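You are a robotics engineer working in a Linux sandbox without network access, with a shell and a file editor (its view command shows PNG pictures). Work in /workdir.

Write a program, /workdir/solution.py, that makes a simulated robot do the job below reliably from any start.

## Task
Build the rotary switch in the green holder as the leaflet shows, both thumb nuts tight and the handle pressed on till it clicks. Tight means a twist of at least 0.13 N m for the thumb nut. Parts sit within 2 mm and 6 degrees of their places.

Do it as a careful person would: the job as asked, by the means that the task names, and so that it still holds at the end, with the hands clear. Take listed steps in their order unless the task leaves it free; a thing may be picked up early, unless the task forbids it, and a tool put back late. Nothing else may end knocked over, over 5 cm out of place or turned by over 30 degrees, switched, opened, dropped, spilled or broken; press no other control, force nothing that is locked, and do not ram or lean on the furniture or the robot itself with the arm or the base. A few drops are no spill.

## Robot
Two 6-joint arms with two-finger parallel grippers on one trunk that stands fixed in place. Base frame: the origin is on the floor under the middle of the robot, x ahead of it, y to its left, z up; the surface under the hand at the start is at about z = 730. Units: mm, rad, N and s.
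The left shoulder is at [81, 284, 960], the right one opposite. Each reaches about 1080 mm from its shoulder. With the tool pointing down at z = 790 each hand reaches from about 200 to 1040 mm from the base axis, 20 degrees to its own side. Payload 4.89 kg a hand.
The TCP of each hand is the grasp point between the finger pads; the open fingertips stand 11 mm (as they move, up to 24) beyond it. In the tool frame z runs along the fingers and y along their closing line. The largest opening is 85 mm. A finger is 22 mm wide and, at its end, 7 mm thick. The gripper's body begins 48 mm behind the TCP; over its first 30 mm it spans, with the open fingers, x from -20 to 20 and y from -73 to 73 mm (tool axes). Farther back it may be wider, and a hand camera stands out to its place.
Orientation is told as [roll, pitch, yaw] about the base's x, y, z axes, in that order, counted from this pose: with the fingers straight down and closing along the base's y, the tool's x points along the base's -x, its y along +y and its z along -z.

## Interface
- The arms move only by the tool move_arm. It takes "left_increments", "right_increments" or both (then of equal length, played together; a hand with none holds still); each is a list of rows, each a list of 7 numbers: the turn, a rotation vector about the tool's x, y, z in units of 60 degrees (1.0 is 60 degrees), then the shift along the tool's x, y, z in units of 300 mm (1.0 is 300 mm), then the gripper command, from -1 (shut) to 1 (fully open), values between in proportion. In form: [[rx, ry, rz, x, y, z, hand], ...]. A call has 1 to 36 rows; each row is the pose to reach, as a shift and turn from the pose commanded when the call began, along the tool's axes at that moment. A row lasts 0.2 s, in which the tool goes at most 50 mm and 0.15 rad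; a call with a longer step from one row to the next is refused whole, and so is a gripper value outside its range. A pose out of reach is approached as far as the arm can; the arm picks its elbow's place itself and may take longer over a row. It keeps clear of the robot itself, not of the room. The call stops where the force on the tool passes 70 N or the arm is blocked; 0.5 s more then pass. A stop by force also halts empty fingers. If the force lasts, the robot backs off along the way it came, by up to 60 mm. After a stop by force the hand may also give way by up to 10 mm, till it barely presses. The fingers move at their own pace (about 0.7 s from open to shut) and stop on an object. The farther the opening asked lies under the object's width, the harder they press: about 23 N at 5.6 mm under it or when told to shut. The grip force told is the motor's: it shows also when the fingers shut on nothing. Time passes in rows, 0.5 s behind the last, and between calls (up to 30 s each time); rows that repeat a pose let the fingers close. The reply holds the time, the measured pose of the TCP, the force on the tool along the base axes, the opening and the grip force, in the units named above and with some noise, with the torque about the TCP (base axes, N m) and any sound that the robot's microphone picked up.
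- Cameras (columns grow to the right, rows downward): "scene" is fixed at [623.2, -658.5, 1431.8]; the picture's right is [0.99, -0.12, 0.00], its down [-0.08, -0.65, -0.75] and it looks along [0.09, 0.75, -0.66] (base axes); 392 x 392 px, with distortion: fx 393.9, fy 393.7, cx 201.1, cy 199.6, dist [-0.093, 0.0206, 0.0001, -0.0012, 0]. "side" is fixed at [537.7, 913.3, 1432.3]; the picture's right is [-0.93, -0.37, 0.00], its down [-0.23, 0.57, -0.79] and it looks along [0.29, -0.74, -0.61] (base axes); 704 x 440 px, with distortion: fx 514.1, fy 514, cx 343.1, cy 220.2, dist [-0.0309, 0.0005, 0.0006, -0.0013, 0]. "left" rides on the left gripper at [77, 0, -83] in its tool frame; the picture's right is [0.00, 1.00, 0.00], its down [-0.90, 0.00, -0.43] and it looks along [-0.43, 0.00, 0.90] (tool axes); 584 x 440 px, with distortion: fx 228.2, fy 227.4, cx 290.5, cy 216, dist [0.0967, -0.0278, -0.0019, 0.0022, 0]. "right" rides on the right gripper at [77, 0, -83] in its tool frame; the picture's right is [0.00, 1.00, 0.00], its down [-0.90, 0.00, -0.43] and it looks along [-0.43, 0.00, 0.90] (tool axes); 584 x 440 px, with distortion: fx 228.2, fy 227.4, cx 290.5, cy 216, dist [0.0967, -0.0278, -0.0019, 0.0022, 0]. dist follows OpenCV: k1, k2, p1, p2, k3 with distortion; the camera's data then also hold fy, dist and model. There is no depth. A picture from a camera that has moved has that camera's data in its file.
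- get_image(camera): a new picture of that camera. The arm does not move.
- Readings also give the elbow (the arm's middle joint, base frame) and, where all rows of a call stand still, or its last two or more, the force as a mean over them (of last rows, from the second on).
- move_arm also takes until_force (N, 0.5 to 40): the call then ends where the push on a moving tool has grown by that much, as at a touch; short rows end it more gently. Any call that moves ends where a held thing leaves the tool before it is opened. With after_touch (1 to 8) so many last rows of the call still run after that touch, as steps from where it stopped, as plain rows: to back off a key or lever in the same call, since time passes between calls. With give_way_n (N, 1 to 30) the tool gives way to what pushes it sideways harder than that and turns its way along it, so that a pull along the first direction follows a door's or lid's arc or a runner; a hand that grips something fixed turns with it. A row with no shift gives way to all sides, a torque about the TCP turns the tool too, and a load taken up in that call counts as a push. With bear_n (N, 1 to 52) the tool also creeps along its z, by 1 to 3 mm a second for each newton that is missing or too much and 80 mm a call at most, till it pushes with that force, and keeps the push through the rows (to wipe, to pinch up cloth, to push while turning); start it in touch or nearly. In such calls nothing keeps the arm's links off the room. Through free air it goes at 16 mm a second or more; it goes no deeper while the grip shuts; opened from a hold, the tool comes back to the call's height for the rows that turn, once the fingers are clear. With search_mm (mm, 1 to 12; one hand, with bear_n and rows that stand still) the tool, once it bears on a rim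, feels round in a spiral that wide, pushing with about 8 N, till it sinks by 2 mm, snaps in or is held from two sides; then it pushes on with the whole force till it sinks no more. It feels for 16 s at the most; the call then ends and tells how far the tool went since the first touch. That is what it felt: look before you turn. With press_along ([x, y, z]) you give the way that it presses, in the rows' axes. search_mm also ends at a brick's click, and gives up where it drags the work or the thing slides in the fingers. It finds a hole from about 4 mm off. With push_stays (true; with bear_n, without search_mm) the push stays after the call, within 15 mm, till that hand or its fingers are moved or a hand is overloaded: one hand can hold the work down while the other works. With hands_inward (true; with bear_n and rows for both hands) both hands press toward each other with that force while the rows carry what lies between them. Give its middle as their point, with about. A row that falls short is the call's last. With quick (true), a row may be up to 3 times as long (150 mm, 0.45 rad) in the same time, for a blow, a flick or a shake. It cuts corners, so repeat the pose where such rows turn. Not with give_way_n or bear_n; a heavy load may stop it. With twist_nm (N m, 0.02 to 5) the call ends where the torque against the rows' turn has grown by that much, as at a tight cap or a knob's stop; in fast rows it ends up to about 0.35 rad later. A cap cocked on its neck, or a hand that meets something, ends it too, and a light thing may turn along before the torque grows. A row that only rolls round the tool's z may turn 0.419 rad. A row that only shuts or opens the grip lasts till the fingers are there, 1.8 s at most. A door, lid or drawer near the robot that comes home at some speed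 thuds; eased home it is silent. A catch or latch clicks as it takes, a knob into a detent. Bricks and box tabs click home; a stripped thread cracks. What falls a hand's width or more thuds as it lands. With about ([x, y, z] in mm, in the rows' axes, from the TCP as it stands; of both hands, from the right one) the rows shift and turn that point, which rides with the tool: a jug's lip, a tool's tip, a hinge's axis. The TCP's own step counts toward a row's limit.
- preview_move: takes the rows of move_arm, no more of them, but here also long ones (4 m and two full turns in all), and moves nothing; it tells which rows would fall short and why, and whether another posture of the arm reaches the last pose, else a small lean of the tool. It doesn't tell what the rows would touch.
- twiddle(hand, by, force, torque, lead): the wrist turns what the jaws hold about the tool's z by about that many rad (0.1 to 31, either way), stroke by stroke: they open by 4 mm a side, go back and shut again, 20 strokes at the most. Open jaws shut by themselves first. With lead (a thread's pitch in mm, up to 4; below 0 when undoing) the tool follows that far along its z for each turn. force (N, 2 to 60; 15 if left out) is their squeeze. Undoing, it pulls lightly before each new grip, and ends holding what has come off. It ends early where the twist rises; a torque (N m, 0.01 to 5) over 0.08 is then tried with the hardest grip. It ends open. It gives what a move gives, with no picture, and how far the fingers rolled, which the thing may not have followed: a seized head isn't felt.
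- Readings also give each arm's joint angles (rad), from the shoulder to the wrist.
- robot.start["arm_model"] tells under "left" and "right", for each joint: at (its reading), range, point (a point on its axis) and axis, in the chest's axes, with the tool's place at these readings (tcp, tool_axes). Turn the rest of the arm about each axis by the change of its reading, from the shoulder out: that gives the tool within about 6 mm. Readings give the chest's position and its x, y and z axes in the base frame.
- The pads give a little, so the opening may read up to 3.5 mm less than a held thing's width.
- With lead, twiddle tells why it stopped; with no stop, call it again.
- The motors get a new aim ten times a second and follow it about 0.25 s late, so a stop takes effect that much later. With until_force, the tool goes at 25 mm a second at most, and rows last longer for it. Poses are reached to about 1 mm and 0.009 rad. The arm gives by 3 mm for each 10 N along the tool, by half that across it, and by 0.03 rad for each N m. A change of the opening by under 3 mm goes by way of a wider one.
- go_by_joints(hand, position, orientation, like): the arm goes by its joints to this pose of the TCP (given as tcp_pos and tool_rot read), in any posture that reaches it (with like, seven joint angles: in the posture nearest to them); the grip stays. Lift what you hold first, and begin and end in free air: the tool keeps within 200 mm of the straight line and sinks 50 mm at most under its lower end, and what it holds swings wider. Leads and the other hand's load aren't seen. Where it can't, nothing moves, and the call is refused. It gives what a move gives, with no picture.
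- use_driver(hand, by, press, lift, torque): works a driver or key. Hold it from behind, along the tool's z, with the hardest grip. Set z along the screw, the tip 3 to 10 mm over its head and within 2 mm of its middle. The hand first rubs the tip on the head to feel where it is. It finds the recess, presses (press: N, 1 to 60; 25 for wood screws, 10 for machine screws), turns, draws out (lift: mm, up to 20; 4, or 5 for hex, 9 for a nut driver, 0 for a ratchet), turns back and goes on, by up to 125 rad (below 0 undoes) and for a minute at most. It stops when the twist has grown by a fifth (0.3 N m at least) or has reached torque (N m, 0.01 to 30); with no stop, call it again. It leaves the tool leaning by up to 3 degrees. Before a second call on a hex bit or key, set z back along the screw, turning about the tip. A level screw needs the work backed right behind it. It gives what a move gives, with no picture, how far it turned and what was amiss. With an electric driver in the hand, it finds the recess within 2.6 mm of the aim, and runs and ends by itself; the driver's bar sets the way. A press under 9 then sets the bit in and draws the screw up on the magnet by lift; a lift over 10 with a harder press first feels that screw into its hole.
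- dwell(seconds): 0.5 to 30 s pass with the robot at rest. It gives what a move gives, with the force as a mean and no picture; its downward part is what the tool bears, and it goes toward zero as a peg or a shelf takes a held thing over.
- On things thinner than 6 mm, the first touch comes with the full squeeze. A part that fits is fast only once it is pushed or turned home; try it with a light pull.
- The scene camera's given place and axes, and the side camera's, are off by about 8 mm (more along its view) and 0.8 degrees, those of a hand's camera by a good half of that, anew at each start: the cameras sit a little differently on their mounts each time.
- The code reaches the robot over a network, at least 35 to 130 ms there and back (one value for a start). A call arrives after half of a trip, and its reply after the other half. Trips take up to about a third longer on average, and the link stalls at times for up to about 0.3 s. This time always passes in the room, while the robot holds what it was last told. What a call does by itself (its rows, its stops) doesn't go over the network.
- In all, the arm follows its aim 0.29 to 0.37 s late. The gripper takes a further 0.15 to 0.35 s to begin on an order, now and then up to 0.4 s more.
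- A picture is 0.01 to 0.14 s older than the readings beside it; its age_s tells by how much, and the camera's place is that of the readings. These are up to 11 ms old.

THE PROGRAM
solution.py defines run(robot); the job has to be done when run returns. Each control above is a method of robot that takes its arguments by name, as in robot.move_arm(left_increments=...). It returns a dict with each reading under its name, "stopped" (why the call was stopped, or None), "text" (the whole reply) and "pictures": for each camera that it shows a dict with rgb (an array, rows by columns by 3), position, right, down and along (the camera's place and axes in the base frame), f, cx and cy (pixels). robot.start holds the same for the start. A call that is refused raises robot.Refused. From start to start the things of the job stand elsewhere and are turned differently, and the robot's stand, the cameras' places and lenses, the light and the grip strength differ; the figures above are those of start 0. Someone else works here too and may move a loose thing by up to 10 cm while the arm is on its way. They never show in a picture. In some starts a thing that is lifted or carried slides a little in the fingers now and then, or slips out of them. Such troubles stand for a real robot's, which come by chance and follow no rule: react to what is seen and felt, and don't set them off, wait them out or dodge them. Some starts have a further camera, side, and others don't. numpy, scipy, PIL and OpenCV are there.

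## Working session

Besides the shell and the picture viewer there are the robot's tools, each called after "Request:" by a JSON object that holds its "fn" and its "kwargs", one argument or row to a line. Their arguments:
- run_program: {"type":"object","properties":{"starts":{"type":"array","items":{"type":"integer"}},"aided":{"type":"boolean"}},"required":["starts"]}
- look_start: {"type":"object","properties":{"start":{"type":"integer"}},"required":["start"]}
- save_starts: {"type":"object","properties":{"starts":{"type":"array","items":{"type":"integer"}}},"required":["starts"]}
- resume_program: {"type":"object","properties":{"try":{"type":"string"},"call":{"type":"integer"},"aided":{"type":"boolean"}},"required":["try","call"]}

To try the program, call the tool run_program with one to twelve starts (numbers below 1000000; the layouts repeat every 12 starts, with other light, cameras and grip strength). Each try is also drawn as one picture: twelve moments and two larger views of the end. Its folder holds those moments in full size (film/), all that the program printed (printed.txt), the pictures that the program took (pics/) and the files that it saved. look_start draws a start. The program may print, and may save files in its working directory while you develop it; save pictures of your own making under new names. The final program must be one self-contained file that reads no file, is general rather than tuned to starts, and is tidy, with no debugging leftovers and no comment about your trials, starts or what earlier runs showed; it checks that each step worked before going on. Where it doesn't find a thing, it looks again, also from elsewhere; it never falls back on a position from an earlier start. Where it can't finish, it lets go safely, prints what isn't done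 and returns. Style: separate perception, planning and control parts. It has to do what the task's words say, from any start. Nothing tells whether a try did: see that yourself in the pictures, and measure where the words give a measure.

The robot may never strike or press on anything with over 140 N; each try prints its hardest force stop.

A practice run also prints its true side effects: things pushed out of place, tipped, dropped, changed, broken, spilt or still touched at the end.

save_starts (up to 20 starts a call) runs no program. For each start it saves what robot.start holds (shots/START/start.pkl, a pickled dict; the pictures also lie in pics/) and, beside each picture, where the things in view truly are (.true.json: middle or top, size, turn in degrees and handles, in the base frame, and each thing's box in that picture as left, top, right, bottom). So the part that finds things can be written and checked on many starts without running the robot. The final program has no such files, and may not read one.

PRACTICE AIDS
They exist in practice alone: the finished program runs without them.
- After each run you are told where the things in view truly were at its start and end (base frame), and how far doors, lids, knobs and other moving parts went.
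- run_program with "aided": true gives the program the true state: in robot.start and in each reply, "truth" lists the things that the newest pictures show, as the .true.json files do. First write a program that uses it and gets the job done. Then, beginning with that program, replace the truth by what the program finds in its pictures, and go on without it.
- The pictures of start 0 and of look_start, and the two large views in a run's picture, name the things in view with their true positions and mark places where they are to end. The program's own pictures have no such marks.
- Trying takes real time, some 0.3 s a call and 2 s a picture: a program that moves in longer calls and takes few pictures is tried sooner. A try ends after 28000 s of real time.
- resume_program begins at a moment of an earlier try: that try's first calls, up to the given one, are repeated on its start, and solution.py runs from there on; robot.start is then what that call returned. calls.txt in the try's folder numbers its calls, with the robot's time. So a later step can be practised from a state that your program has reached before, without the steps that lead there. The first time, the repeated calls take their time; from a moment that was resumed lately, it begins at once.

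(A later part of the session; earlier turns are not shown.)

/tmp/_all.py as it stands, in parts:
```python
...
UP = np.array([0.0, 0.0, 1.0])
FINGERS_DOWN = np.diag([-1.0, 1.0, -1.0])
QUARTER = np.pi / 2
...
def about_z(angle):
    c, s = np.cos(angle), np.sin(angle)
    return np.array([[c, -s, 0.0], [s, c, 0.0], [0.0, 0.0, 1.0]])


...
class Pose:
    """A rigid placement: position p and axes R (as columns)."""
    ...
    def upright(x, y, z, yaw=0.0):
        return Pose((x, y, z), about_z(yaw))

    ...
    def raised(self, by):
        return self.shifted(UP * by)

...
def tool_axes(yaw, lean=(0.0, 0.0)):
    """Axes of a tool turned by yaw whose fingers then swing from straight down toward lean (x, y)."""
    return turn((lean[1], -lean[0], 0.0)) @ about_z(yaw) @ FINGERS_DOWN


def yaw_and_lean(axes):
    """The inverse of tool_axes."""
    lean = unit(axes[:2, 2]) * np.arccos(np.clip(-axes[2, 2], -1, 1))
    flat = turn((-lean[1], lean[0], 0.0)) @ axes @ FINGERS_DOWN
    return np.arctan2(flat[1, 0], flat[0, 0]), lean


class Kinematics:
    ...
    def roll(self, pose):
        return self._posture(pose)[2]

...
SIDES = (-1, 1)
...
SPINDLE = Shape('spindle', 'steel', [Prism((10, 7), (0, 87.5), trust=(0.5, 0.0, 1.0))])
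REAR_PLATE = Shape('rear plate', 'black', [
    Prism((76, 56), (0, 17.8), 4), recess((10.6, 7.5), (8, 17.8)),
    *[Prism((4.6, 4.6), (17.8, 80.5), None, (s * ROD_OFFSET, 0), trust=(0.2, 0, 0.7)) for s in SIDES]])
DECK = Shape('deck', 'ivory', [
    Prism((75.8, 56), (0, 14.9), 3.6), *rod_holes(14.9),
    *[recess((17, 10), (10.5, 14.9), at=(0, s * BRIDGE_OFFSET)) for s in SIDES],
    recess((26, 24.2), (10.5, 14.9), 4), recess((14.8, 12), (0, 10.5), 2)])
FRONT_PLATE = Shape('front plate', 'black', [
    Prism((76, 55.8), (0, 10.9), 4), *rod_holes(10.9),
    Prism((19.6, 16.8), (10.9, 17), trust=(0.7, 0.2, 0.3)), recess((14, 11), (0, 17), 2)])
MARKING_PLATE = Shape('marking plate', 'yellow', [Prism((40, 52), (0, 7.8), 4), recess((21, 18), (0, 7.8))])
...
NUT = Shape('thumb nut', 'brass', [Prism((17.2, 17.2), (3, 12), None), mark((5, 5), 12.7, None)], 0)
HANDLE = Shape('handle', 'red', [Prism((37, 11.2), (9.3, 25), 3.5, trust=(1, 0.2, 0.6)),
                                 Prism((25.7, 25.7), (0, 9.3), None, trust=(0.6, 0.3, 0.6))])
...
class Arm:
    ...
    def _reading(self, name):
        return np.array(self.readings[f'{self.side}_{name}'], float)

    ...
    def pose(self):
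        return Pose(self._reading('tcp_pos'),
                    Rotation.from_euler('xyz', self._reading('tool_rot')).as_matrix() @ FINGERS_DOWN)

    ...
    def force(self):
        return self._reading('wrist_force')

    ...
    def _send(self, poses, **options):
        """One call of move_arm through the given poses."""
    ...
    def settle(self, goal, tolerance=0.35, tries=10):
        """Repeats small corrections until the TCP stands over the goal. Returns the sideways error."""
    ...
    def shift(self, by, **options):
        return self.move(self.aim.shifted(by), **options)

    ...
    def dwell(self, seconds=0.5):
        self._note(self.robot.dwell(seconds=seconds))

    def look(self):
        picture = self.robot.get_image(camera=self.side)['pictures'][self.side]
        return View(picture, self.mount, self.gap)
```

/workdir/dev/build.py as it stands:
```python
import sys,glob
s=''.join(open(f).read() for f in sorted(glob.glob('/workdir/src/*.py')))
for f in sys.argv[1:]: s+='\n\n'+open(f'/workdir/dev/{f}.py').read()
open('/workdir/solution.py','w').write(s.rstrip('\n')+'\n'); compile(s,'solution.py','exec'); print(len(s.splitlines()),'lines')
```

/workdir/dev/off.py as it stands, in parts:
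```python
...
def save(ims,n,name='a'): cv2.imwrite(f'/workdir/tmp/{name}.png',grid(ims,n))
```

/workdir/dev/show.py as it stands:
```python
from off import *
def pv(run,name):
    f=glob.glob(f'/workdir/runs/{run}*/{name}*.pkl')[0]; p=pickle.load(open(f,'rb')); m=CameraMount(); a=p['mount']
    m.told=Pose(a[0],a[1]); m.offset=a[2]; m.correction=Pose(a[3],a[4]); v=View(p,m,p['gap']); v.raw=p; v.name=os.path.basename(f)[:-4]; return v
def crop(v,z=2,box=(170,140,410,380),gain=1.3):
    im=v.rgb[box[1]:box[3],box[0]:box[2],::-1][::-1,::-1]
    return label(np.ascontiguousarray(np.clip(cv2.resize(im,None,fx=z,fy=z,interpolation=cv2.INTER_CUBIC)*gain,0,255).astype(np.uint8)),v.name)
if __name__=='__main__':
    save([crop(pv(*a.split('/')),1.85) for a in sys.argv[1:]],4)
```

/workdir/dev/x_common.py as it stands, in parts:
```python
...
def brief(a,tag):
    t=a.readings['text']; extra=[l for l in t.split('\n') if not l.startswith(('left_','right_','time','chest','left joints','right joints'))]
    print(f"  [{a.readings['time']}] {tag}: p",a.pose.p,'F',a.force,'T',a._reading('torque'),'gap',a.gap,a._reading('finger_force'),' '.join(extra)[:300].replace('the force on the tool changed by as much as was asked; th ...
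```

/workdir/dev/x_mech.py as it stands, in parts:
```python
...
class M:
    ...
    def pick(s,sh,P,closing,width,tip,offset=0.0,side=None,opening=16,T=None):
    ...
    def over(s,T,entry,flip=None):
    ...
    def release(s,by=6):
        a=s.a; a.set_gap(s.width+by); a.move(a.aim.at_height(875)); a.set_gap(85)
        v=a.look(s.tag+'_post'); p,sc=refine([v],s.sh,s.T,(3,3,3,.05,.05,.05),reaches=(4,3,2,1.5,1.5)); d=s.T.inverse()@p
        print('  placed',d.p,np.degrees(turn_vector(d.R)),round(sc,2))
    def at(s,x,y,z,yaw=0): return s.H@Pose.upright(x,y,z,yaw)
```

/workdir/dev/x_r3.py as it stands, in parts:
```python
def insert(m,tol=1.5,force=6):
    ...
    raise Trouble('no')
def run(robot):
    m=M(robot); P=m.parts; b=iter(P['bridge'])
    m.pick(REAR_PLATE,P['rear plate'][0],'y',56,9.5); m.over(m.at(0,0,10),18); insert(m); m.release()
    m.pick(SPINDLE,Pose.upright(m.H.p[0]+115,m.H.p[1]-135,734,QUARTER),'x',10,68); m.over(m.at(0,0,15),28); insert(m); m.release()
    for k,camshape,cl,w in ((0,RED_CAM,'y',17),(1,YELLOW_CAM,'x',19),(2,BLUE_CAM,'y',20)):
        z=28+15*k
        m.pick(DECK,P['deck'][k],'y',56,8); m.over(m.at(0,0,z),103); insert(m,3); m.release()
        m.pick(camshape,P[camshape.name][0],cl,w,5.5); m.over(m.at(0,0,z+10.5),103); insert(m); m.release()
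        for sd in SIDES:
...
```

Request:
{"fn": "run_program", "kwargs": {
  "starts": [2]
}}

```text
start 2: the program crashed; ended at 1120 s after 532 calls; force stops 0; side effects: cam scale is still touched; picture: runs/011_start2/film.png
truly, at the start (base frame, mm): rear plate middle [706.0, 354.0, 771.0], turned 150.0 degrees; flat spindle middle [755.0, -80.0, 778.0], turned -90.0 degrees; contact deck middle [573.0, 352.0, 737.0], turned 46.0 degrees; red cam middle [670.0, 199.0, 735.0], turned 89.0 degrees; contact bridge middle [563.0, -116.0, 735.0], turned -67.0 degrees; contact bridge middle [349.0, -163.0, 735.0], turned -50.0 degrees; contact deck middle [755.0, 41.0, 737.0], turned 13.0 degrees; yellow cam middle [583.0, -354.0, 735.0], turned 126.0 degrees; contact bridge middle [866.0, -223.0, 735.0], turned 52.0 degrees; contact bridge middle [595.0, -100.0, 735.0], turned 151.0 degrees; contact deck middle [831.0, 441.0, 737.0], turned 80.0 degrees; blue cam middle [537.0, -190.0, 735.0], turned 43.0 degrees; contact bridge middle [384.0, -251.0, 735.0], turned 59.0 degrees; contact bridge middle [537.0, -35.0, 735.0], turned -147.0 degrees; front plate middle [743.0, 202.0, 738.0], turned 161.0 degrees; marking plate middle [540.0, 67.0, 734.0], turned -75.0 degrees
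truly, at the end (base frame, mm): rear plate middle [642.0, 55.0, 784.0], turned 90.0 degrees; flat spindle middle [645.0, 56.0, 793.0], turned -90.0 degrees; contact deck middle [639.0, 55.0, 769.0], turned -90.0 degrees; red cam middle [642.0, 55.0, 778.0], turned 90.0 degrees; contact bridge middle [622.0, 56.0, 781.0], turned 90.0 degrees; contact bridge middle [628.0, 54.0, 810.0], turned 90.0 degrees; contact deck middle [643.0, 54.0, 784.0], turned 90.0 degrees; yellow cam middle [645.0, 55.0, 792.0], turned 90.0 degrees; contact bridge middle [626.0, 54.0, 795.0], turned -90.0 degrees; contact bridge middle [663.0, 54.0, 789.0], turned 90.0 degrees; contact deck middle [645.0, 54.0, 799.0], turned -90.0 degrees; blue cam middle [648.0, 56.0, 807.0], turned 90.0 degrees; contact bridge middle [666.0, 54.0, 804.0], turned 90.0 degrees; contact bridge middle [660.0, 55.0, 775.0], turned -90.0 degrees; front plate middle [648.0, 54.0, 815.0], turned 90.0 degrees; marking plate middle [639.0, 57.0, 842.0], turned -89.0 degrees
 fingers rolled: 14.486 strokes: 6 stopped: the grip shut on nothing
  rel [ 0.58 -1.92  6.5 ] [-0.01  0.01  0.93] the grip shut on nothing
  placed [-0.81  0.31  1.96] [-1.51 -2.22  0.07] 0.08
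18_marking_plate left
  seen [-0.02  0.05 -0.  ] -0.1 0.77
  gap 52.0
  held expected [ 0.29  0.   21.6 ] seen [-0.03  0.13 21.6 ] [0.   0.   0.11] 0.7
  settled 6 [-0.07  0.43 -1.5 ]
  [1046.7] down: p [640.4  54.4 857.9] F [-0.8 -0.5  2. ] T [ 0.   -0.03  0.02] gap 52.0 33.5 stopped in row 1 (left hand): force
  rel [ 0.27 -0.43 22.3 ]
  [1064.0] search: p [637.2  54.2 858. ] F [2.1 0.3 7.9] T [ 0.03 -0.12 -0.01] gap 52.0 33.7 the left tool went since the first touch: [-2.6, -0.2, 0.2]
  rel [-2.93 -0.63 22.4 ]
  [1065.1] down2: p [637.3  54.1 857.8] F [0.7 0.3 2.2] T [-0.01 -0.04 -0.01] gap 52.0 34.3 stopped in row 1 (left hand): force
  rel [-2.83 -0.73 22.2 ]
  settled 7 [-0.87  0.53 -1.2 ]
  [1074.8] down: p [640.1  55.1 856.4] F [-0.4  0.8 -0.1] T [-0.01 -0.01 -0.03] gap 52.0 33.9 stopped in row 1 (left hand): force
  rel [-0.03  0.27 20.8 ]
  [1092.0] search: p [639.7  56.2 856.2] F [-0.2  0.2  7.9] T [-0.03 -0.1   0.02] gap 52.0 33.2 the left tool went since the first touch: [-0.2, 1.8, 0.0]
  rel [-0.43  1.37 20.6 ]
  [1093.1] down2: p [639.7  56.5 856.5] F [-0.5 -1.8  2.7] T [-0.03 -0.03  0.  ] gap 52.0 33.4 stopped in row 1 (left hand): force
  rel [-0.43  1.67 20.9 ]
  settled 5 [ 0.33 -0.27 -0.5 ]
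  [1100.1] down: p [640.6  54.7 856.2] F [-0.6 -0.4  1.8] T [-0.04 -0.05 -0.01] gap 52.0 33.3 stopped in row 1 (left hand): force
  rel [ 0.47 -0.13 20.6 ]
  [1117.5] search: p [640.1  56.1 856.2] F [ 0.8 -1.8  6.9] T [-0.07 -0.07  0.03] gap 52.0 33.2 the left tool went since the first touch: [-0.3, 2.1, 0.0]
  rel [-0.03  1.27 20.6 ]
  [1118.5] down2: p [639.8  56.4 856.4] F [ 0.5 -2.4  2.9] T [-0.02 -0.05 -0.03] gap 52.0 33.2 stopped in row 1 (left hand): force
  rel [-0.33  1.57 20.8 ]
Traceback (most recent call last):
  File "solution.py", line 998, in run
    m.pick(MARKING_PLATE,P['marking plate'][0],'y',52,2); m.over(m.at(0,0,84),103); insert(m); m.release()
                                                                                    ~~~~~~^^^
  File "solution.py", line 973, in insert
    raise Trouble('no')
<run_path>.Trouble: no
```

```bash
cd /workdir; cut -c1-250 runs/011*/printed.txt | grep -v "^  settled" | head -150
```

```text
01_rear_plate left
  seen [-0.31 -0.44 -0.  ] 0.2 0.61
  gap 55.6
  held expected [ 0.12  0.   29.  ] seen [-0.44  0.05 29.  ] [0.   0.   0.29] 0.48
  [33.5] down: p [640.4  54.6 769. ] F [-0.6  0.6  0.7] T [ 0.07  0.03 -0.07] gap 55.6 33.5 stopped in row 3 (left hand): force
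  rel [ 0.21 -0.34  0.  ]
  placed [-1.14  0.6  -1.39] [ 0.43  0.78 -0.07] 0.6
02_spindle right
  gap 9.9
  held expected [-0.22  0.   92.8 ] seen [-0.55  0.25 92.8 ] [ 0.   -0.   -1.42] 0.31
  [73.5] down: p [640.7  54.6 837.9] F [ 0.9  0.  -0.2] T [0.04 0.   0.05] gap 9.9 33.6 stopped in row 3 (right hand): force
  rel [ 0.6  -0.59  0.1 ]
  placed [-0.2  -0.57  2.29] [-0.66 -0.21 -0.62] 0.41
03_deck left
  seen [0.03 0.07 0.  ] -0.1 0.75
  gap 55.9
  held expected [ 0.18  0.   28.3 ] seen [-0.07  0.01 28.3 ] [-0.   -0.    0.39] 0.73
  [113.1] down: p [639.6  53.4 786.4] F [0.3 0.3 2.2] T [ 0.02 -0.1  -0.04] gap 55.9 33.3 
  rel [-0.48 -1.43  0.1 ]
  placed [-1.45  0.57 -0.2 ] [0.22 0.32 0.78] 0.65
04_red_cam left
  seen [-0.29 -0.42 -0.  ] 0.0 0.74
  gap 16.6
  held expected [-0.25  0.   30.4 ] seen [ 0.   -0.11 30.4 ] [ 0.   -0.    0.36] 0.63
  [145.8] down: p [639.3  53.4 798.9] F [-0.3  0.8  0. ] T [ 0.06  0.   -0.02] gap 16.6 34.3 stopped in row 3 (left hand): force
  rel [-0.89 -1.8   0.  ]
  placed [-0.35  0.68  0.73] [-0.48  1.12 -0.93] 0.34
05_bridge right
  seen [-0.04  0.13  0.  ] -0.0 0.54
  gap 16.0
  held expected [ 6.63  0.   29.71] seen [ 4.86  0.1  29.71] [-0.   -0.   -0.06] 0.27
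  [182.4] down: p [666.2  54.8 802.8] F [0.2 0.1 1.4] T [-0.01 -0.01 -0.01] gap 16.0 33.7 stopped in row 2 (right hand): force
  rel [ 0.38 -0.27  4.6 ]
  [191.9] search: p [667.   53.3 798.3] F [-0.3  1.   1.2] T [0.   0.03 0.  ] gap 16.0 33.8 the right tool went since the first touch: [0.7, -1.6, -4.4] stopped in row 3 (right hand): it sank and bears again, or is held from two sides; the commanded 
  rel [ 1.18 -1.77  0.1 ]
  placed [ 0.45 -0.93  1.75] [-1.49  1.62  2.97] 0.27
06_bridge right
  seen [-0.13  0.73 -0.  ] 0.3 0.6
  gap 16.1
  held expected [ 6.11  0.   29.83] seen [ 5.26  0.28 29.82] [ 0.    0.   -1.19] 0.17
  [232.1] down: p [615.7  55.5 802.4] F [ 1.2 -0.6  0.8] T [-0.01  0.02  0.  ] gap 16.1 34.4 stopped in row 2 (right hand): force
  rel [0.8  0.42 4.1 ]
  [249.4] search: p [612.8  55.8 797.9] F [ 0.  -2.8 11.1] T [-0.08 -0.03 -0.07] gap 16.1 33.9 the right tool went since the first touch: [-3.0, 0.4, -4.5]
  rel [-2.1   0.72 -0.4 ]
  placed [-1.75 -0.1  -1.11] [-4.57 -1.85 -1.11] 0.11
07_deck right
  seen [-0.07  0.37  0.  ] 0.0 0.76
  gap 56.2
  held expected [ 0.59  0.   26.8 ] seen [ 0.59  0.29 26.8 ] [-0.  -0.   0.1] 0.68
  [288.0] down: p [639.4  55.4 800.1] F [0.2 0.4 0.9] T [-0.02  0.05 -0.01] gap 56.2 33.7 stopped in row 4 (right hand): force
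  rel [-0.73 -0.15  0.3 ]
  placed [-0.29  1.04  0.39] [-0.1  -0.23  0.02] 0.66
08_yellow_cam right
  seen [ 0.02 -0.05 -0.  ] -0.3 0.72
  gap 18.9
  held expected [-0.33  0.   29.9 ] seen [-0.77  0.3  29.9 ] [-0.   -0.    0.63] 0.6
  [325.1] down: p [640.6  55.  813.1] F [ 0.2 -0.4  0.8] T [ 0.    0.02 -0.02] gap 18.9 34.2 stopped in row 4 (right hand): force
  rel [ 0.86 -0.01 -0.3 ]
  placed [ 0.16 -0.21  0.92] [-1.85 -0.57 -1.15] 0.46
09_bridge right
  seen [-0.17  0.43  0.  ] -0.1 0.57
  gap 16.0
  held expected [ 6.37  0.   31.  ] seen [ 6.43  0.77 31.  ] [-0.   -0.    0.82] 0.26
  [360.8] down: p [664.2  54.8 814.5] F [0.  0.1 0.5] T [-0.02  0.    0.01] gap 16.0 33.2 stopped in row 3 (right hand): force
  rel [-1.31 -0.25 -0.  ]
  placed [-0.44  3.31  9.73] [-5.6   1.74 -1.91] 0.28
10_bridge right
  seen [-0.02  0.61 -0.  ] -1.0 0.41
  gap 15.9
  held expected [ 6.15  0.   30.23] seen [ 6.59  0.06 30.23] [0.   0.   1.26] 0.36
  [399.8] down: p [615.   54.9 818.1] F [-0.2  0.2  0.8] T [ 0.06 -0.04 -0.01] gap 15.9 34.4 stopped in row 2 (right hand): force
  rel [ 0.17 -0.05  4.4 ]
  [411.3] search: p [613.7  52.7 813.8] F [0.  1.7 0.2] T [ 0.05 -0.03  0.04] gap 15.9 33.9 the right tool went since the first touch: [-1.6, -2.5, -4.4] stopped in row 3 (right hand): it sank and bears again, or is held from two sides; the commanded
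  rel [-1.13 -2.25  0.1 ]
  placed [-0.43  1.68 -4.76] [ 2.4  -2.03  4.42] 0.14
11_deck left
  seen [ 0.06  0.19 -0.  ] -0.1 0.75
  gap 56.2
  held expected [-0.38  0.   27.8 ] seen [-0.47 -0.05 27.8 ] [ 0.   -0.   -0.17] 0.7
  [457.2] down: p [640.1  53.7 815.8] F [-0.4 -0.7 -0.3] T [ 0.   -0.02 -0.02] gap 56.2 33.4 stopped in row 4 (left hand): force
  rel [ 0.05 -1.61 -0.  ]
  placed [-1.28 -0.09 -0.22] [-0.16 -0.07  0.47] 0.69
12_blue_cam right
  seen [0.04 0.02 0.  ] -1.1 0.71
  gap 19.9
  held expected [ 0.26  0.   30.1 ] seen [ 0.3   0.19 30.1 ] [-0.    0.    1.79] 0.51
  [487.7] down: p [640.2  56.6 828.7] F [-0.1 -0.9  3.4] T [ 0.02 -0.07 -0.01] gap 19.9 33.9 
  rel [0.01 1.33 0.1 ]
  placed [-1.31  0.2   1.94] [-1.82  0.22  2.94] 0.4
13_bridge right
  seen [-0.29 -0.28 -0.  ] -0.7 0.38
  gap 16.1
  held expected [ 5.98  0.   29.74] seen [ 6.06  0.54 29.74] [ 0.   -0.    1.24] 0.3
  [520.4] down: p [665.1  54.6 828.1] F [0.2 0.3 0. ] T [-0.03 -0.02 -0.02] gap 16.1 33.6 stopped in row 3 (right hand): force
  rel [-0.22 -0.47 -0.1 ]
  placed [-0.9  -0.35  1.54] [-3.42 -0.65 -0.11] 0.3
14_bridge right
  seen [-0.17  1.06 -0.  ] 2.2 0.42
  gap 16.0
  held expected [ 6.2  0.  29.9] seen [ 6.58  0.43 29.9 ] [ 0.   -0.    0.56] 0.46
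  [554.6] down: p [615.6  55.1 832.8] F [-0.1 -0.5  0.2] T [-0.01 -0.01  0.02] gap 16.0 33.6 stopped in row 2 (right hand): force
  rel [0.67 0.02 4.4 ]
  [565.5] search: p [613.3  52.2 828.6] F [0.6 2.4 0.8] T [0.06 0.   0.02] gap 16.0 33.8 the right tool went since the first touch: [-2.4, -3.0, -3.9] stopped in row 3 (right hand): it sank and bears again, or is held from two sides; the commanded po
  rel [-1.63 -2.88  0.2 ]
  placed [-0.9   0.7   1.97] [ 1.96 -0.34  1.23] 0.34
15_front_plate left
  seen [ 0.94 -0.33 -0.  ] 0.4 0.66
  gap 56.2
  held expected [ 0.18  0.   23.6 ] seen [-0.11 -0.01 23.6 ] [ 0.   -0.    0.14] 0.54
  [608.3] down: p [641.1  55.4 826.8] F [-1.2  0.1  0.2] T [-0.05  0.    0.04] gap 56.2 33.7 stopped in row 3 (left hand): force
  rel [0.87 0.57 0.2 ]
  placed [-0.05 -0.47 -0.94] [ 0.38 -0.22 -0.06] 0.48
16_thumb_nut right
  seen [-0.28  1.58  0.  ] -0.7 0.73
  gap 16.8
  held expected [-0.16  0.   29.7 ] seen [-0.44  0.34 29.7 ] [-0.  0. -0.] 0.5
  roll -1.2926598757397842
  [645.7] nut down: p [640.   23.6 848.4] F [ 0.1  0.7 -0.2] T [ 0.   -0.04  0.  ] gap 16.8 34.0 stopped in row 2 (right hand): force
  rel [-0.01 -0.53 -0.3 ] [ 0.   -0.   -0.82]
  [673.7] twiddle: p [640.2  23.6 847.9] F [-0.4  0.4  0.7] T [0.   0.   0.01] gap 25.9 0.0 fingers rolled: 6.301 strokes: 3
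  rel [ 0.19 -0.53 -0.8 ] [-0.01  0.   -0.84] None
  [735.0] twiddle: p [639.6  23.7 846.2] F [0.4 0.9 0.4] T [-0.02 -0.01  0.  ] gap 25.9 0.2 fingers rolled: 14.992 strokes: 6
  rel [-0.41 -0.43 -2.5 ] [-0.01  0.   -0.14] None
  [797.2] twiddle: p [640.5  24.1 844.9] F [-0.7  0.  -0.9] T [-0.02  0.01  0.  ] gap 25.9 0.1 fingers rolled: 14.992 strokes: 7
  rel [ 0.49 -0.03 -3.8 ] [-0.01  0.01  0.57] None
  [814.3] twiddle: p [639.8  24.5 844.4] F [0.  0.1 1. ] T [ 0.01  0.   -0.01] gap 25.9 0.0 fingers rolled: 1.955 strokes: 3 stopped: the twist at the wrist rose to the torque asked for
  rel [-0.21  0.37 -4.3 ] [-0.01 -0.01 -0.97] the twist at the wrist rose to the torque asked for
  placed [0.41 0.27 0.51] [ 1.32 -2.08  0.01] 0.65
17_thumb_nut right
  seen [-0.15  0.34  0.  ] 0.6 0.65
  gap 17.8
  held expected [ 0.11  0.   29.9 ] seen [-0.37  0.23 29.9 ] [-0.  0. -0.] 0.5
  roll -1.3643888496168617
  [846.0] nut down: p [639.8  85.3 848.7] F [1.2 0.5 1.4] T [ 0.1  -0.06  0.03] gap 17.8 33.3 stopped in row 2 (right hand): force
  rel [-0.42 -0.62 -0.2 ] [-0.   -0.   -0.82]
  [874.0] twiddle: p [639.8  85.7 847.8] F [-0.4  0.6  0.1] T [-0.01  0.    0.02] gap 27.7 0.0 fingers rolled: 6.301 strokes: 3
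  rel [-0.42 -0.22 -1.1 ] [-0.01  0.   -0.83] None
  [936.8] twiddle: p [640.3  85.8 845.8] F [0.5 0.  0.2] T [-0.02  0.03  0.02] gap 27.3 0.0 fingers rolled: 14.992 strokes: 6
  rel [ 0.08 -0.12 -3.1 ] [-0.01  0.01 -0.12] None
  [1011.9] twiddle: p [640.8  84.  855.4] F [-0.6 -0.4  0.7] T [ 0.01 -0.01 -0.02] gap 0.0 24.9 fingers rolled: 14.486 strokes: 6 stopped: the grip shut on nothing
  rel [ 0.58 -1.92  6.5 ] [-0.01  0.01  0.93] the grip shut on nothing
  placed [-0.81  0.31  1.96] [-1.51 -2.22  0.07] 0.08
18_marking_plate left
  seen [-0.02  0.05 -0.  ] -0.1 0.77
  gap 52.0
  held expected [ 0.29  0.   21.6 ] seen [-0.03  0.13 21.6 ] [0.   0.   0.11] 0.7
  [1046.7] down: p [640.4  54.4 857.9] F [-0.8 -0.5  2. ] T [ 0.   -0.03  0.02] gap 52.0 33.5 stopped in row 1 (left hand): force
  rel [ 0.27 -0.43 22.3 ]
  [1064.0] search: p [637.2  54.2 858. ] F [2.1 0.3 7.9] T [ 0.03 -0.12 -0.01] gap 52.0 33.7 the left tool went since the first touch: [-2.6, -0.2, 0.2]
  rel [-2.93 -0.63 22.4 ]
```

View /workdir/runs/011_start2/film.png

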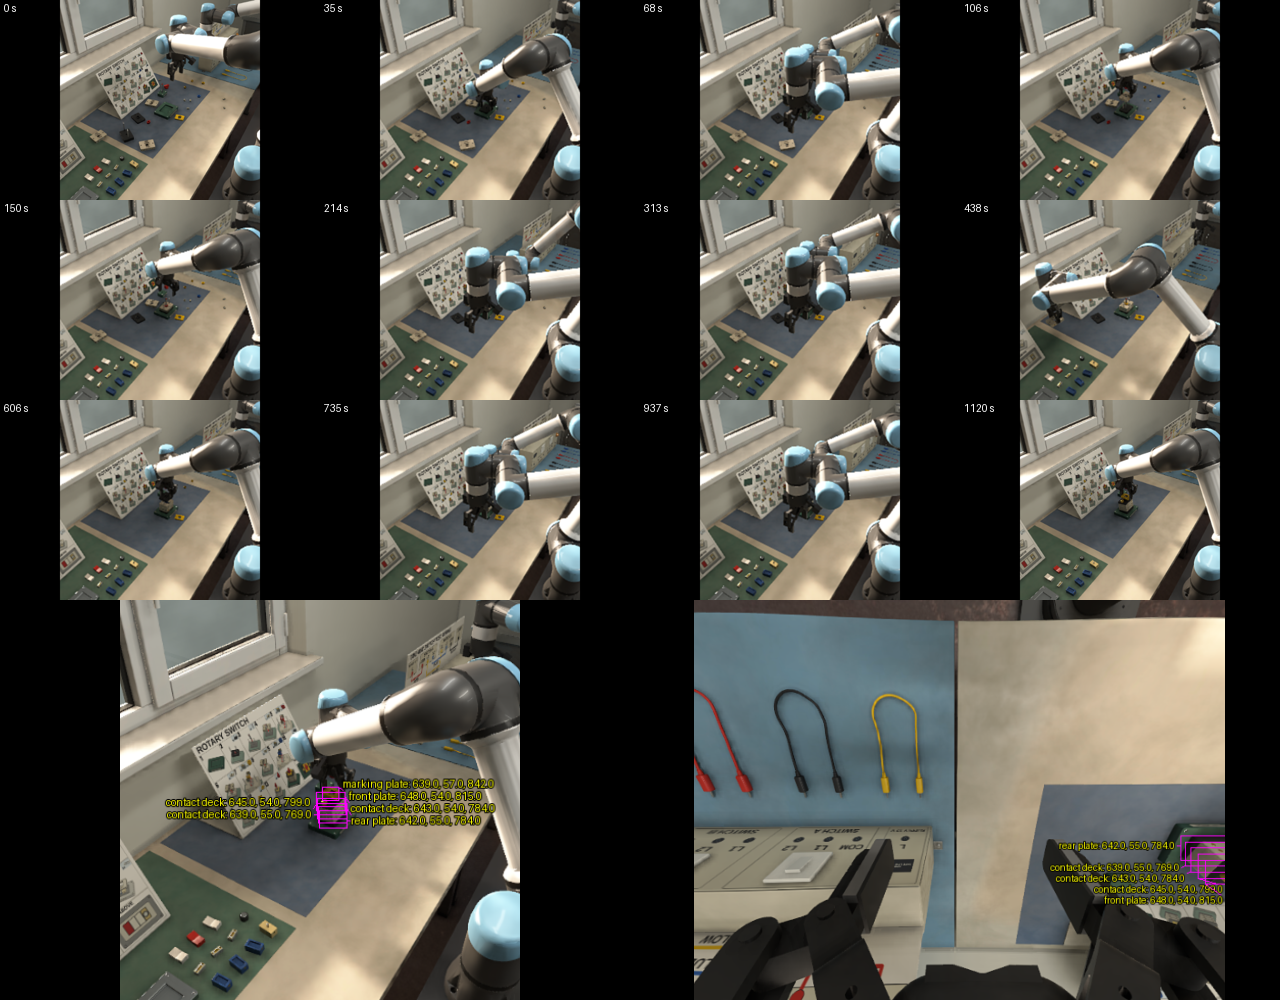

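```bash
cd /workdir/dev; python show.py 011/16*held 011/16*on 011/16*tw0 011/16*tw1 011/16*tw3 011/16*post 011/17*on 011/17*tw0 011/17*tw1 011/17*tw2 011/17*post 011/18*held; grep -n twiddle ../runs/011*/calls.txt | cut -c1-400
```

```text
441:441 673.7 s twiddle
443:443 735.0 s twiddle
445:445 797.2 s twiddle
447:447 814.3 s twiddle
476:476 874.0 s twiddle
478:478 936.8 s twiddle
480:480 1011.9 s twiddle
```

View /workdir/tmp/a.png

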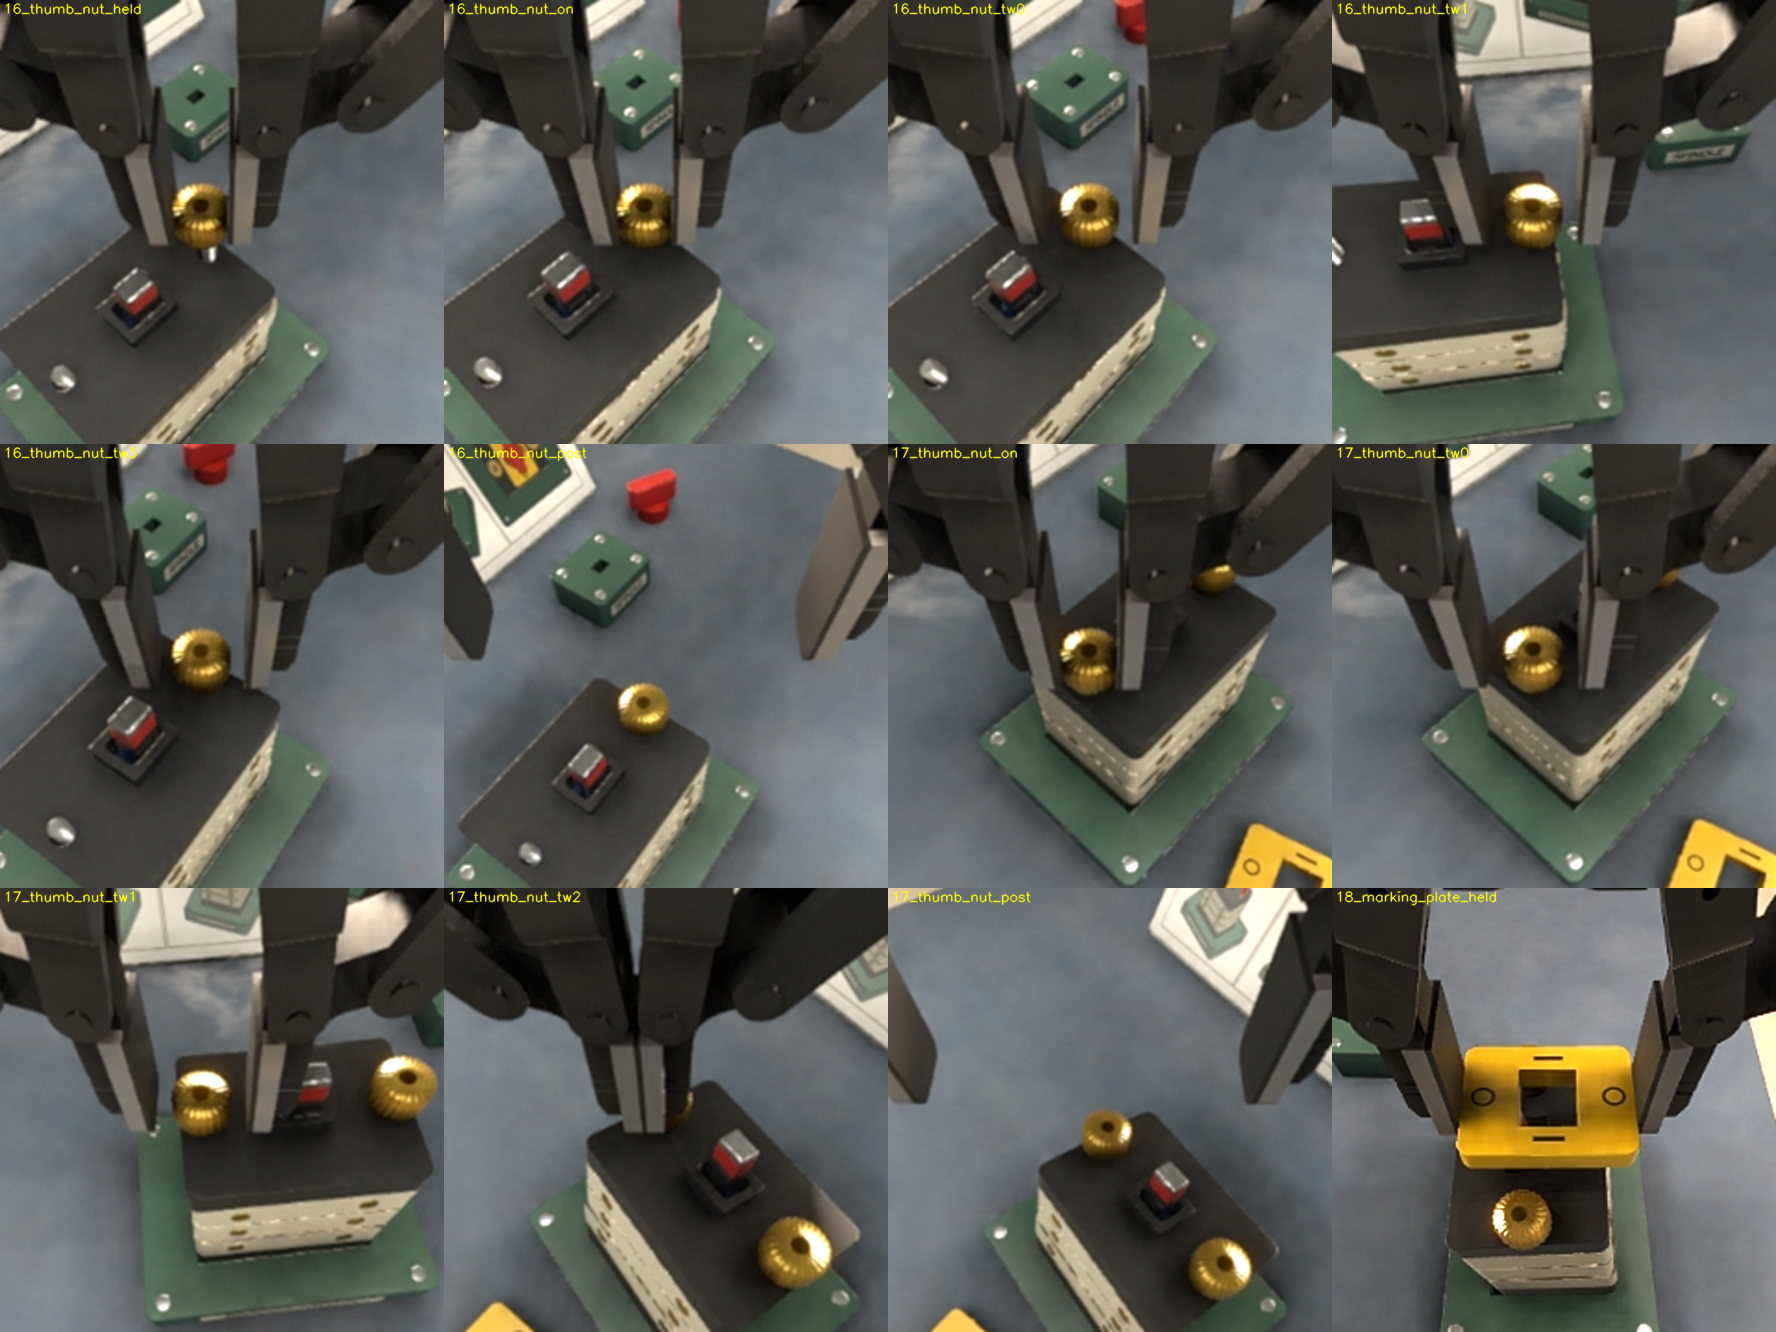

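```bash
cd /workdir/dev; python - <<'E'
s=open('x_r3.py').read()
s=s[:s.index('def run(robot)')]
s+='''
def stroke(a,centre,frm,to,gap,step=.4,**kw):
    a.opening=gap; n=int(np.ceil(abs(to-frm)/step))
    return a._send([Pose(centre,tool_axes(y)) for y in np.linspace(frm,to,n+1)],**kw)['stopped']
def run(robot):
    m=M(robot); P=m.parts; b=iter(P['bridge'])
    m.pick(REAR_PLATE,P['rear plate'][0],'y',56,9.5); m.over(m.at(0,0,10),18); insert(m); m.release()
    m.pick(SPINDLE,Pose.upright(m.H.p[0]+115,m.H.p[1]-135,734,QUARTER),'x',10,68); m.over(m.at(0,0,15),28); insert(m); m.release()
    for k in range(3):
        m.pick(DECK,P['deck'][k],'y',56,8); m.over(m.at(0,0,28+15*k),103); insert(m,3); m.release()
    m.pick(FRONT_PLATE,P['front plate'][0],'y',56,3); m.over(m.at(0,0,73),103); insert(m); m.release()
    for sd,N in zip(SIDES,P['thumb nut']):
        m.pick(NUT,Pose.upright(*N.p,0),'y',17.2,1.5); a=m.a
        T=m.at(31*sd,0,89); T.R=about_z(QUARTER+.85)
        m.held=Pose(m.held.p,FINGERS_DOWN.T)
        m.over(T,91); print('  roll',a.kinematics.roll(a.pose))
        a.settle(m.G.raised(3.5),.35,8)
        a.shift(UP*-10,until_force=4); brief(a,'nut down'); print('  rel',a.pose.p-m.G.p, a._reading('tool_rot'))
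        a.look(m.tag+'_on')
        y0=yaw_and_lean(a.aim.R)[0]; y1=y0-1.7; c=a.aim.p-UP*.5
        for k in range(30):
            st=stroke(a,c,y0,y1,0 if k==0 else 13.5,twist_nm=.08); brief(a,f'stroke {k} {a._reading("tool_rot")}')
            if k in (0,1,10): a.look(m.tag+f'_s{k}')
            y=yaw_and_lean(a.aim.R)[0]
            if st:
                a.dwell(); brief(a,'dwell')
                stroke(a,c,y,y0,24); 
                st=stroke(a,c,y0,y1,0,.05,twist_nm=.17); brief(a,f'tight {a._reading("tool_rot")}'); a.dwell(); brief(a,'dwell')
                if st: break
                y=y1
            stroke(a,c,y,y0,24)
        m.T=m.at(31*sd,0,84); m.release(8)
    m.pick(MARKING_PLATE,P['marking plate'][0],'y',52,2); m.over(m.at(0,0,84),103); insert(m); m.release()
    m.pick(HANDLE,P['handle'][0],'y',11.2,12); a=m.a; m.over(m.at(0,0,92,QUARTER),103)
    a.settle(m.G.raised(13),.35,8)
    for f in (5,10,15,20,25):
        a.shift(UP*-16,until_force=f); brief(a,'handle'); print('  rel',a.pose.p-m.G.p); a.look(m.tag+f'_f{f}')
        if 'click' in a.readings['text'] or a.force[2]>40: break
    a.shift(UP*2); m.release()
'''
open('x_r4.py','w').write(s)
E
python build.py x_common x_mech x_r4
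```

```text
1012 lines
```

Request:
{"fn": "run_program", "kwargs": {
  "starts": [2]
}}

```text
start 2: the program crashed; ended at 400 s after 242 calls; force stops 0; side effects: none; picture: runs/012_start2/film.png
truly, at the start (base frame, mm): rear plate middle [706.0, 354.0, 771.0], turned 150.0 degrees; flat spindle middle [755.0, -80.0, 778.0], turned -90.0 degrees; contact deck middle [573.0, 352.0, 737.0], turned 46.0 degrees; red cam middle [670.0, 199.0, 735.0], turned 89.0 degrees; contact bridge middle [563.0, -116.0, 735.0], turned -67.0 degrees; contact bridge middle [349.0, -163.0, 735.0], turned -50.0 degrees; contact deck middle [755.0, 41.0, 737.0], turned 13.0 degrees; yellow cam middle [583.0, -354.0, 735.0], turned 126.0 degrees; contact bridge middle [866.0, -223.0, 735.0], turned 52.0 degrees; contact bridge middle [595.0, -100.0, 735.0], turned 151.0 degrees; contact deck middle [831.0, 441.0, 737.0], turned 80.0 degrees; blue cam middle [537.0, -190.0, 735.0], turned 43.0 degrees; contact bridge middle [384.0, -251.0, 735.0], turned 59.0 degrees; contact bridge middle [537.0, -35.0, 735.0], turned -147.0 degrees; front plate middle [743.0, 202.0, 738.0], turned 161.0 degrees; marking plate middle [540.0, 67.0, 734.0], turned -75.0 degrees
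truly, at the end (base frame, mm): rear plate middle [640.0, 55.0, 781.0], turned 90.0 degrees; flat spindle middle [640.0, 55.0, 789.0], turned -90.0 degrees; contact deck middle [640.0, 55.0, 765.0], turned -90.0 degrees; red cam middle [670.0, 199.0, 735.0], turned 89.0 degrees; contact bridge middle [563.0, -116.0, 735.0], turned -67.0 degrees; contact bridge middle [349.0, -163.0, 735.0], turned -50.0 degrees; contact deck middle [640.0, 55.0, 780.0], turned 90.0 degrees; yellow cam middle [583.0, -354.0, 735.0], turned 126.0 degrees; contact bridge middle [866.0, -223.0, 735.0], turned 52.0 degrees; contact bridge middle [595.0, -100.0, 735.0], turned 151.0 degrees; contact deck middle [640.0, 55.0, 795.0], turned -89.0 degrees; blue cam middle [537.0, -190.0, 735.0], turned 43.0 degrees; contact bridge middle [384.0, -251.0, 735.0], turned 59.0 degrees; contact bridge middle [537.0, -35.0, 735.0], turned -147.0 degrees; front plate middle [640.0, 55.0, 811.0], turned 91.0 degrees; marking plate middle [540.0, 67.0, 734.0], turned -75.0 degrees
5  0.2] T [-0.03 -0.02  0.  ] gap 16.9 10.0 
  [340.9] stroke 15 [ 0.    0.   -2.41]: p [639.8  24.2 844.8] F [1.2 1.6 0.4] T [ 0.03 -0.02 -0.01] gap 16.7 10.4 
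  [345.9] stroke 16 [ 0.    0.   -2.41]: p [639.9  24.3 844.7] F [0.1 0.  0. ] T [0.02 0.03 0.01] gap 17.1 9.8 
  [350.6] stroke 17 [ 0.    0.   -2.41]: p [639.9  24.1 844.7] F [-0.3  0.3 -0.2] T [ 0.02 -0.01 -0.01] gap 16.8 10.7 
  [355.0] stroke 18 [ 0.    0.   -2.41]: p [640.3  24.3 844.7] F [ 0.  -0.1  1.1] T [ 0.   -0.04 -0.01] gap 16.8 9.9 
  [359.6] stroke 19 [ 0.   -0.   -2.41]: p [640.5  23.9 844.7] F [-1.3 -0.7  0.1] T [ 0.    0.03 -0.03] gap 16.8 9.8 
  [364.2] stroke 20 [ 0.01  0.   -2.42]: p [640.   24.5 844.8] F [ 1.8 -2.6  0.3] T [-0.04 -0.03  0.06] gap 16.9 10.0 
  [368.6] stroke 21 [-0.    0.   -2.41]: p [640.5  23.9 844.9] F [-0.1  2.  -0.1] T [0.01 0.02 0.  ] gap 16.9 9.6 
  [373.0] stroke 22 [ 0.01  0.   -2.42]: p [640.6  24.3 844.9] F [ 0.3 -0.3 -0.7] T [ 0.01 -0.01  0.02] gap 16.7 9.3 
  [377.4] stroke 23 [ 0.    0.   -2.41]: p [640.   24.6 845.2] F [ 2.2  0.3 -0.4] T [ 0.03 -0.08  0.05] gap 16.8 9.8 
  [381.6] stroke 24 [ 0.   -0.   -1.03]: p [639.9  24.8 845.1] F [-1.2  0.  -0.5] T [ 0.02  0.02 -0.1 ] gap 16.9 10.3 stopped in row 4 (right hand): the torque grew by the amount asked; the commanded pose is now the measured one
  [382.7] dwell: p [639.9  24.8 845.1] F [-1.   0.6  0.1] T [ 0.02  0.07 -0.03] gap 16.9 9.7 
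  [390.2] tight [ 0.    0.   -1.38]: p [639.7  24.3 844.4] F [0.  0.2 1.3] T [ 0.   -0.01 -0.06] gap 16.6 34.3 stopped in row 16 (right hand): the torque grew by the amount asked; the commanded pose is now the measured one
  [391.3] dwell: p [639.7  24.3 844.4] F [ 1.1 -0.2 -0.2] T [ 0.   -0.03 -0.03] gap 16.6 34.1 
  placed [-0.84 -0.88 -2.1 ] [-1.56 -3.41  0.04] 0.65
08_thumb_nut right
Traceback (most recent call last):
  File "solution.py", line 986, in run
    m.pick(NUT,Pose.upright(*N.p,0),'y',17.2,1.5); a=m.a
    ~~~~~~^^^^^^^^^^^^^^^^^^^^^^^^^^^^^^^^^^^^^^^
  File "solution.py", line 926, in pick
    f=recognise(v,sh,P,4,.2); print('  seen',f.pose.p-P.p,round(np.degrees(wrap(f.pose.yaw-P.yaw)),1),round(f.score,2)); P=f.pose; G=P@hold
                                             ^^^^^^
AttributeError: 'NoneType' object has no attribute 'pose'
```

```bash
cd /workdir; cut -c1-220 runs/012*/printed.txt | sed -n '/07_thumb/,/stroke 14/p'; cd dev; python - <<'E'
from show import *
ims=[crop(pv('012',n),1.85) for n in ('07*held','07*on','07*s0','07*s10','07*post','08*pre')]
v=pv('012','08*pre'); ims.append(cv2.resize(v.rgb[::-1,::-1,::-1].astype(np.uint8),(444,335)))
save(ims,4)
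E
tail -5 ../runs/012*/calls.txt
```

```text
07_thumb_nut right
  seen [-0.5   1.59  0.  ] -2.0 0.7
  gap 16.8
  held expected [-0.15  0.   26.7 ] seen [-0.58  0.32 26.7 ] [0. 0. 0.] 0.51
  roll -1.1844943892805602
  [254.8] nut down: p [639.8  24.4 845.1] F [ 0.1 -1.2  0.6] T [-0.02  0.   -0.03] gap 16.8 34.0 stopped in row 2 (right hand): force
  rel [-0.2   0.29 -0.6 ] [-0.   -0.01 -0.71]
  [255.9] stroke 0 [-0.   -0.   -0.74]: p [639.6  24.5 845.1] F [ 0.9 -0.6 -0.7] T [-0.01  0.04  0.  ] gap 16.8 33.7 stopped in row 3 (right hand): the torque grew by the amount asked; the commanded pose is now the measu
  [257.1] dwell: p [639.6  24.5 845.1] F [1.2 0.3 0.1] T [-0.01  0.01  0.02] gap 16.8 33.8 
  [267.1] tight [ 0.    0.   -2.41]: p [639.7  24.2 844.5] F [ 0.8 -1.5 -2.8] T [-0.17 -0.07  0.01] gap 17.2 33.1 
  [268.2] dwell: p [639.7  24.3 844.5] F [ 0.9  0.3 -3.5] T [-0.13 -0.1   0.  ] gap 17.2 33.3 
  [272.6] stroke 1 [ 0.    0.   -2.42]: p [640.   24.1 845.2] F [0.  0.5 2.4] T [-0.01  0.03  0.03] gap 16.8 8.9 
  [277.1] stroke 2 [ 0.01 -0.   -2.42]: p [639.8  24.5 844.7] F [ 1.2 -2.6  0.1] T [-0.04 -0.02  0.  ] gap 16.6 10.3 
  [282.6] stroke 3 [ 0.   -0.   -2.41]: p [640.2  24.6 844.7] F [-0.3  0.6  0.3] T [-0.03  0.01  0.  ] gap 16.7 10.1 
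  [288.0] stroke 4 [ 0.01 -0.   -2.42]: p [639.9  24.2 844.4] F [-0.6 -2.9 -1.4] T [-0.07 -0.01  0.03] gap 17.1 10.6 
  [292.9] stroke 5 [ 0.   -0.   -2.41]: p [640.3  24.5 844.3] F [-1.8 -1.1  1.5] T [-0.01  0.02  0.01] gap 17.0 10.4 
  [298.3] stroke 6 [ 0.   -0.   -2.41]: p [640.3  24.8 844.8] F [ 0.9  1.7 -0.3] T [-0.03 -0.05  0.02] gap 17.2 10.1 
  [303.8] stroke 7 [ 0.   -0.   -2.41]: p [639.9  24.6 844.8] F [ 0.5 -0.5  0.6] T [-0.03 -0.01  0.  ] gap 16.8 9.6 
  [308.4] stroke 8 [ 0.   -0.   -2.41]: p [639.7  24.3 844.5] F [ 0.3 -1.1 -1.3] T [ 0.01 -0.05  0.01] gap 17.0 10.1 
  [313.2] stroke 9 [ 0.   -0.   -2.41]: p [639.8  24.  844.7] F [0.8 0.5 0.1] T [-0.03 -0.03  0.03] gap 17.0 9.8 
  [317.9] stroke 10 [ 0.   -0.   -2.41]: p [640.2  24.1 844.8] F [0.2 0.3 1.1] T [0.   0.02 0.04] gap 16.9 10.2 
  [322.4] stroke 11 [ 0.   -0.   -2.41]: p [640.1  24.3 843.9] F [ 0.6 -1.1 -0.8] T [-0.01 -0.01 -0.01] gap 16.7 10.4 
  [327.0] stroke 12 [ 0.01  0.   -2.41]: p [640.   24.5 844.8] F [-1.2 -3.   1.5] T [-0.09  0.07 -0.01] gap 16.8 9.9 
  [331.6] stroke 13 [-0.    0.   -2.41]: p [640.2  24.4 844.2] F [1.1 0.  0. ] T [ 0.    0.03 -0.01] gap 16.5 9.3 
  [336.2] stroke 14 [ 0.    0.   -2.42]: p [640.7  24.6 844.8] F [-0.8 -0.5  0.2] T [-0.03 -0.02  0.  ] gap 16.9 10.0 
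238 393.9 s move_arm
239 395.8 s move_arm
240 395.9 s get_image
241 400.1 s move_arm
242 400.2 s get_image
```

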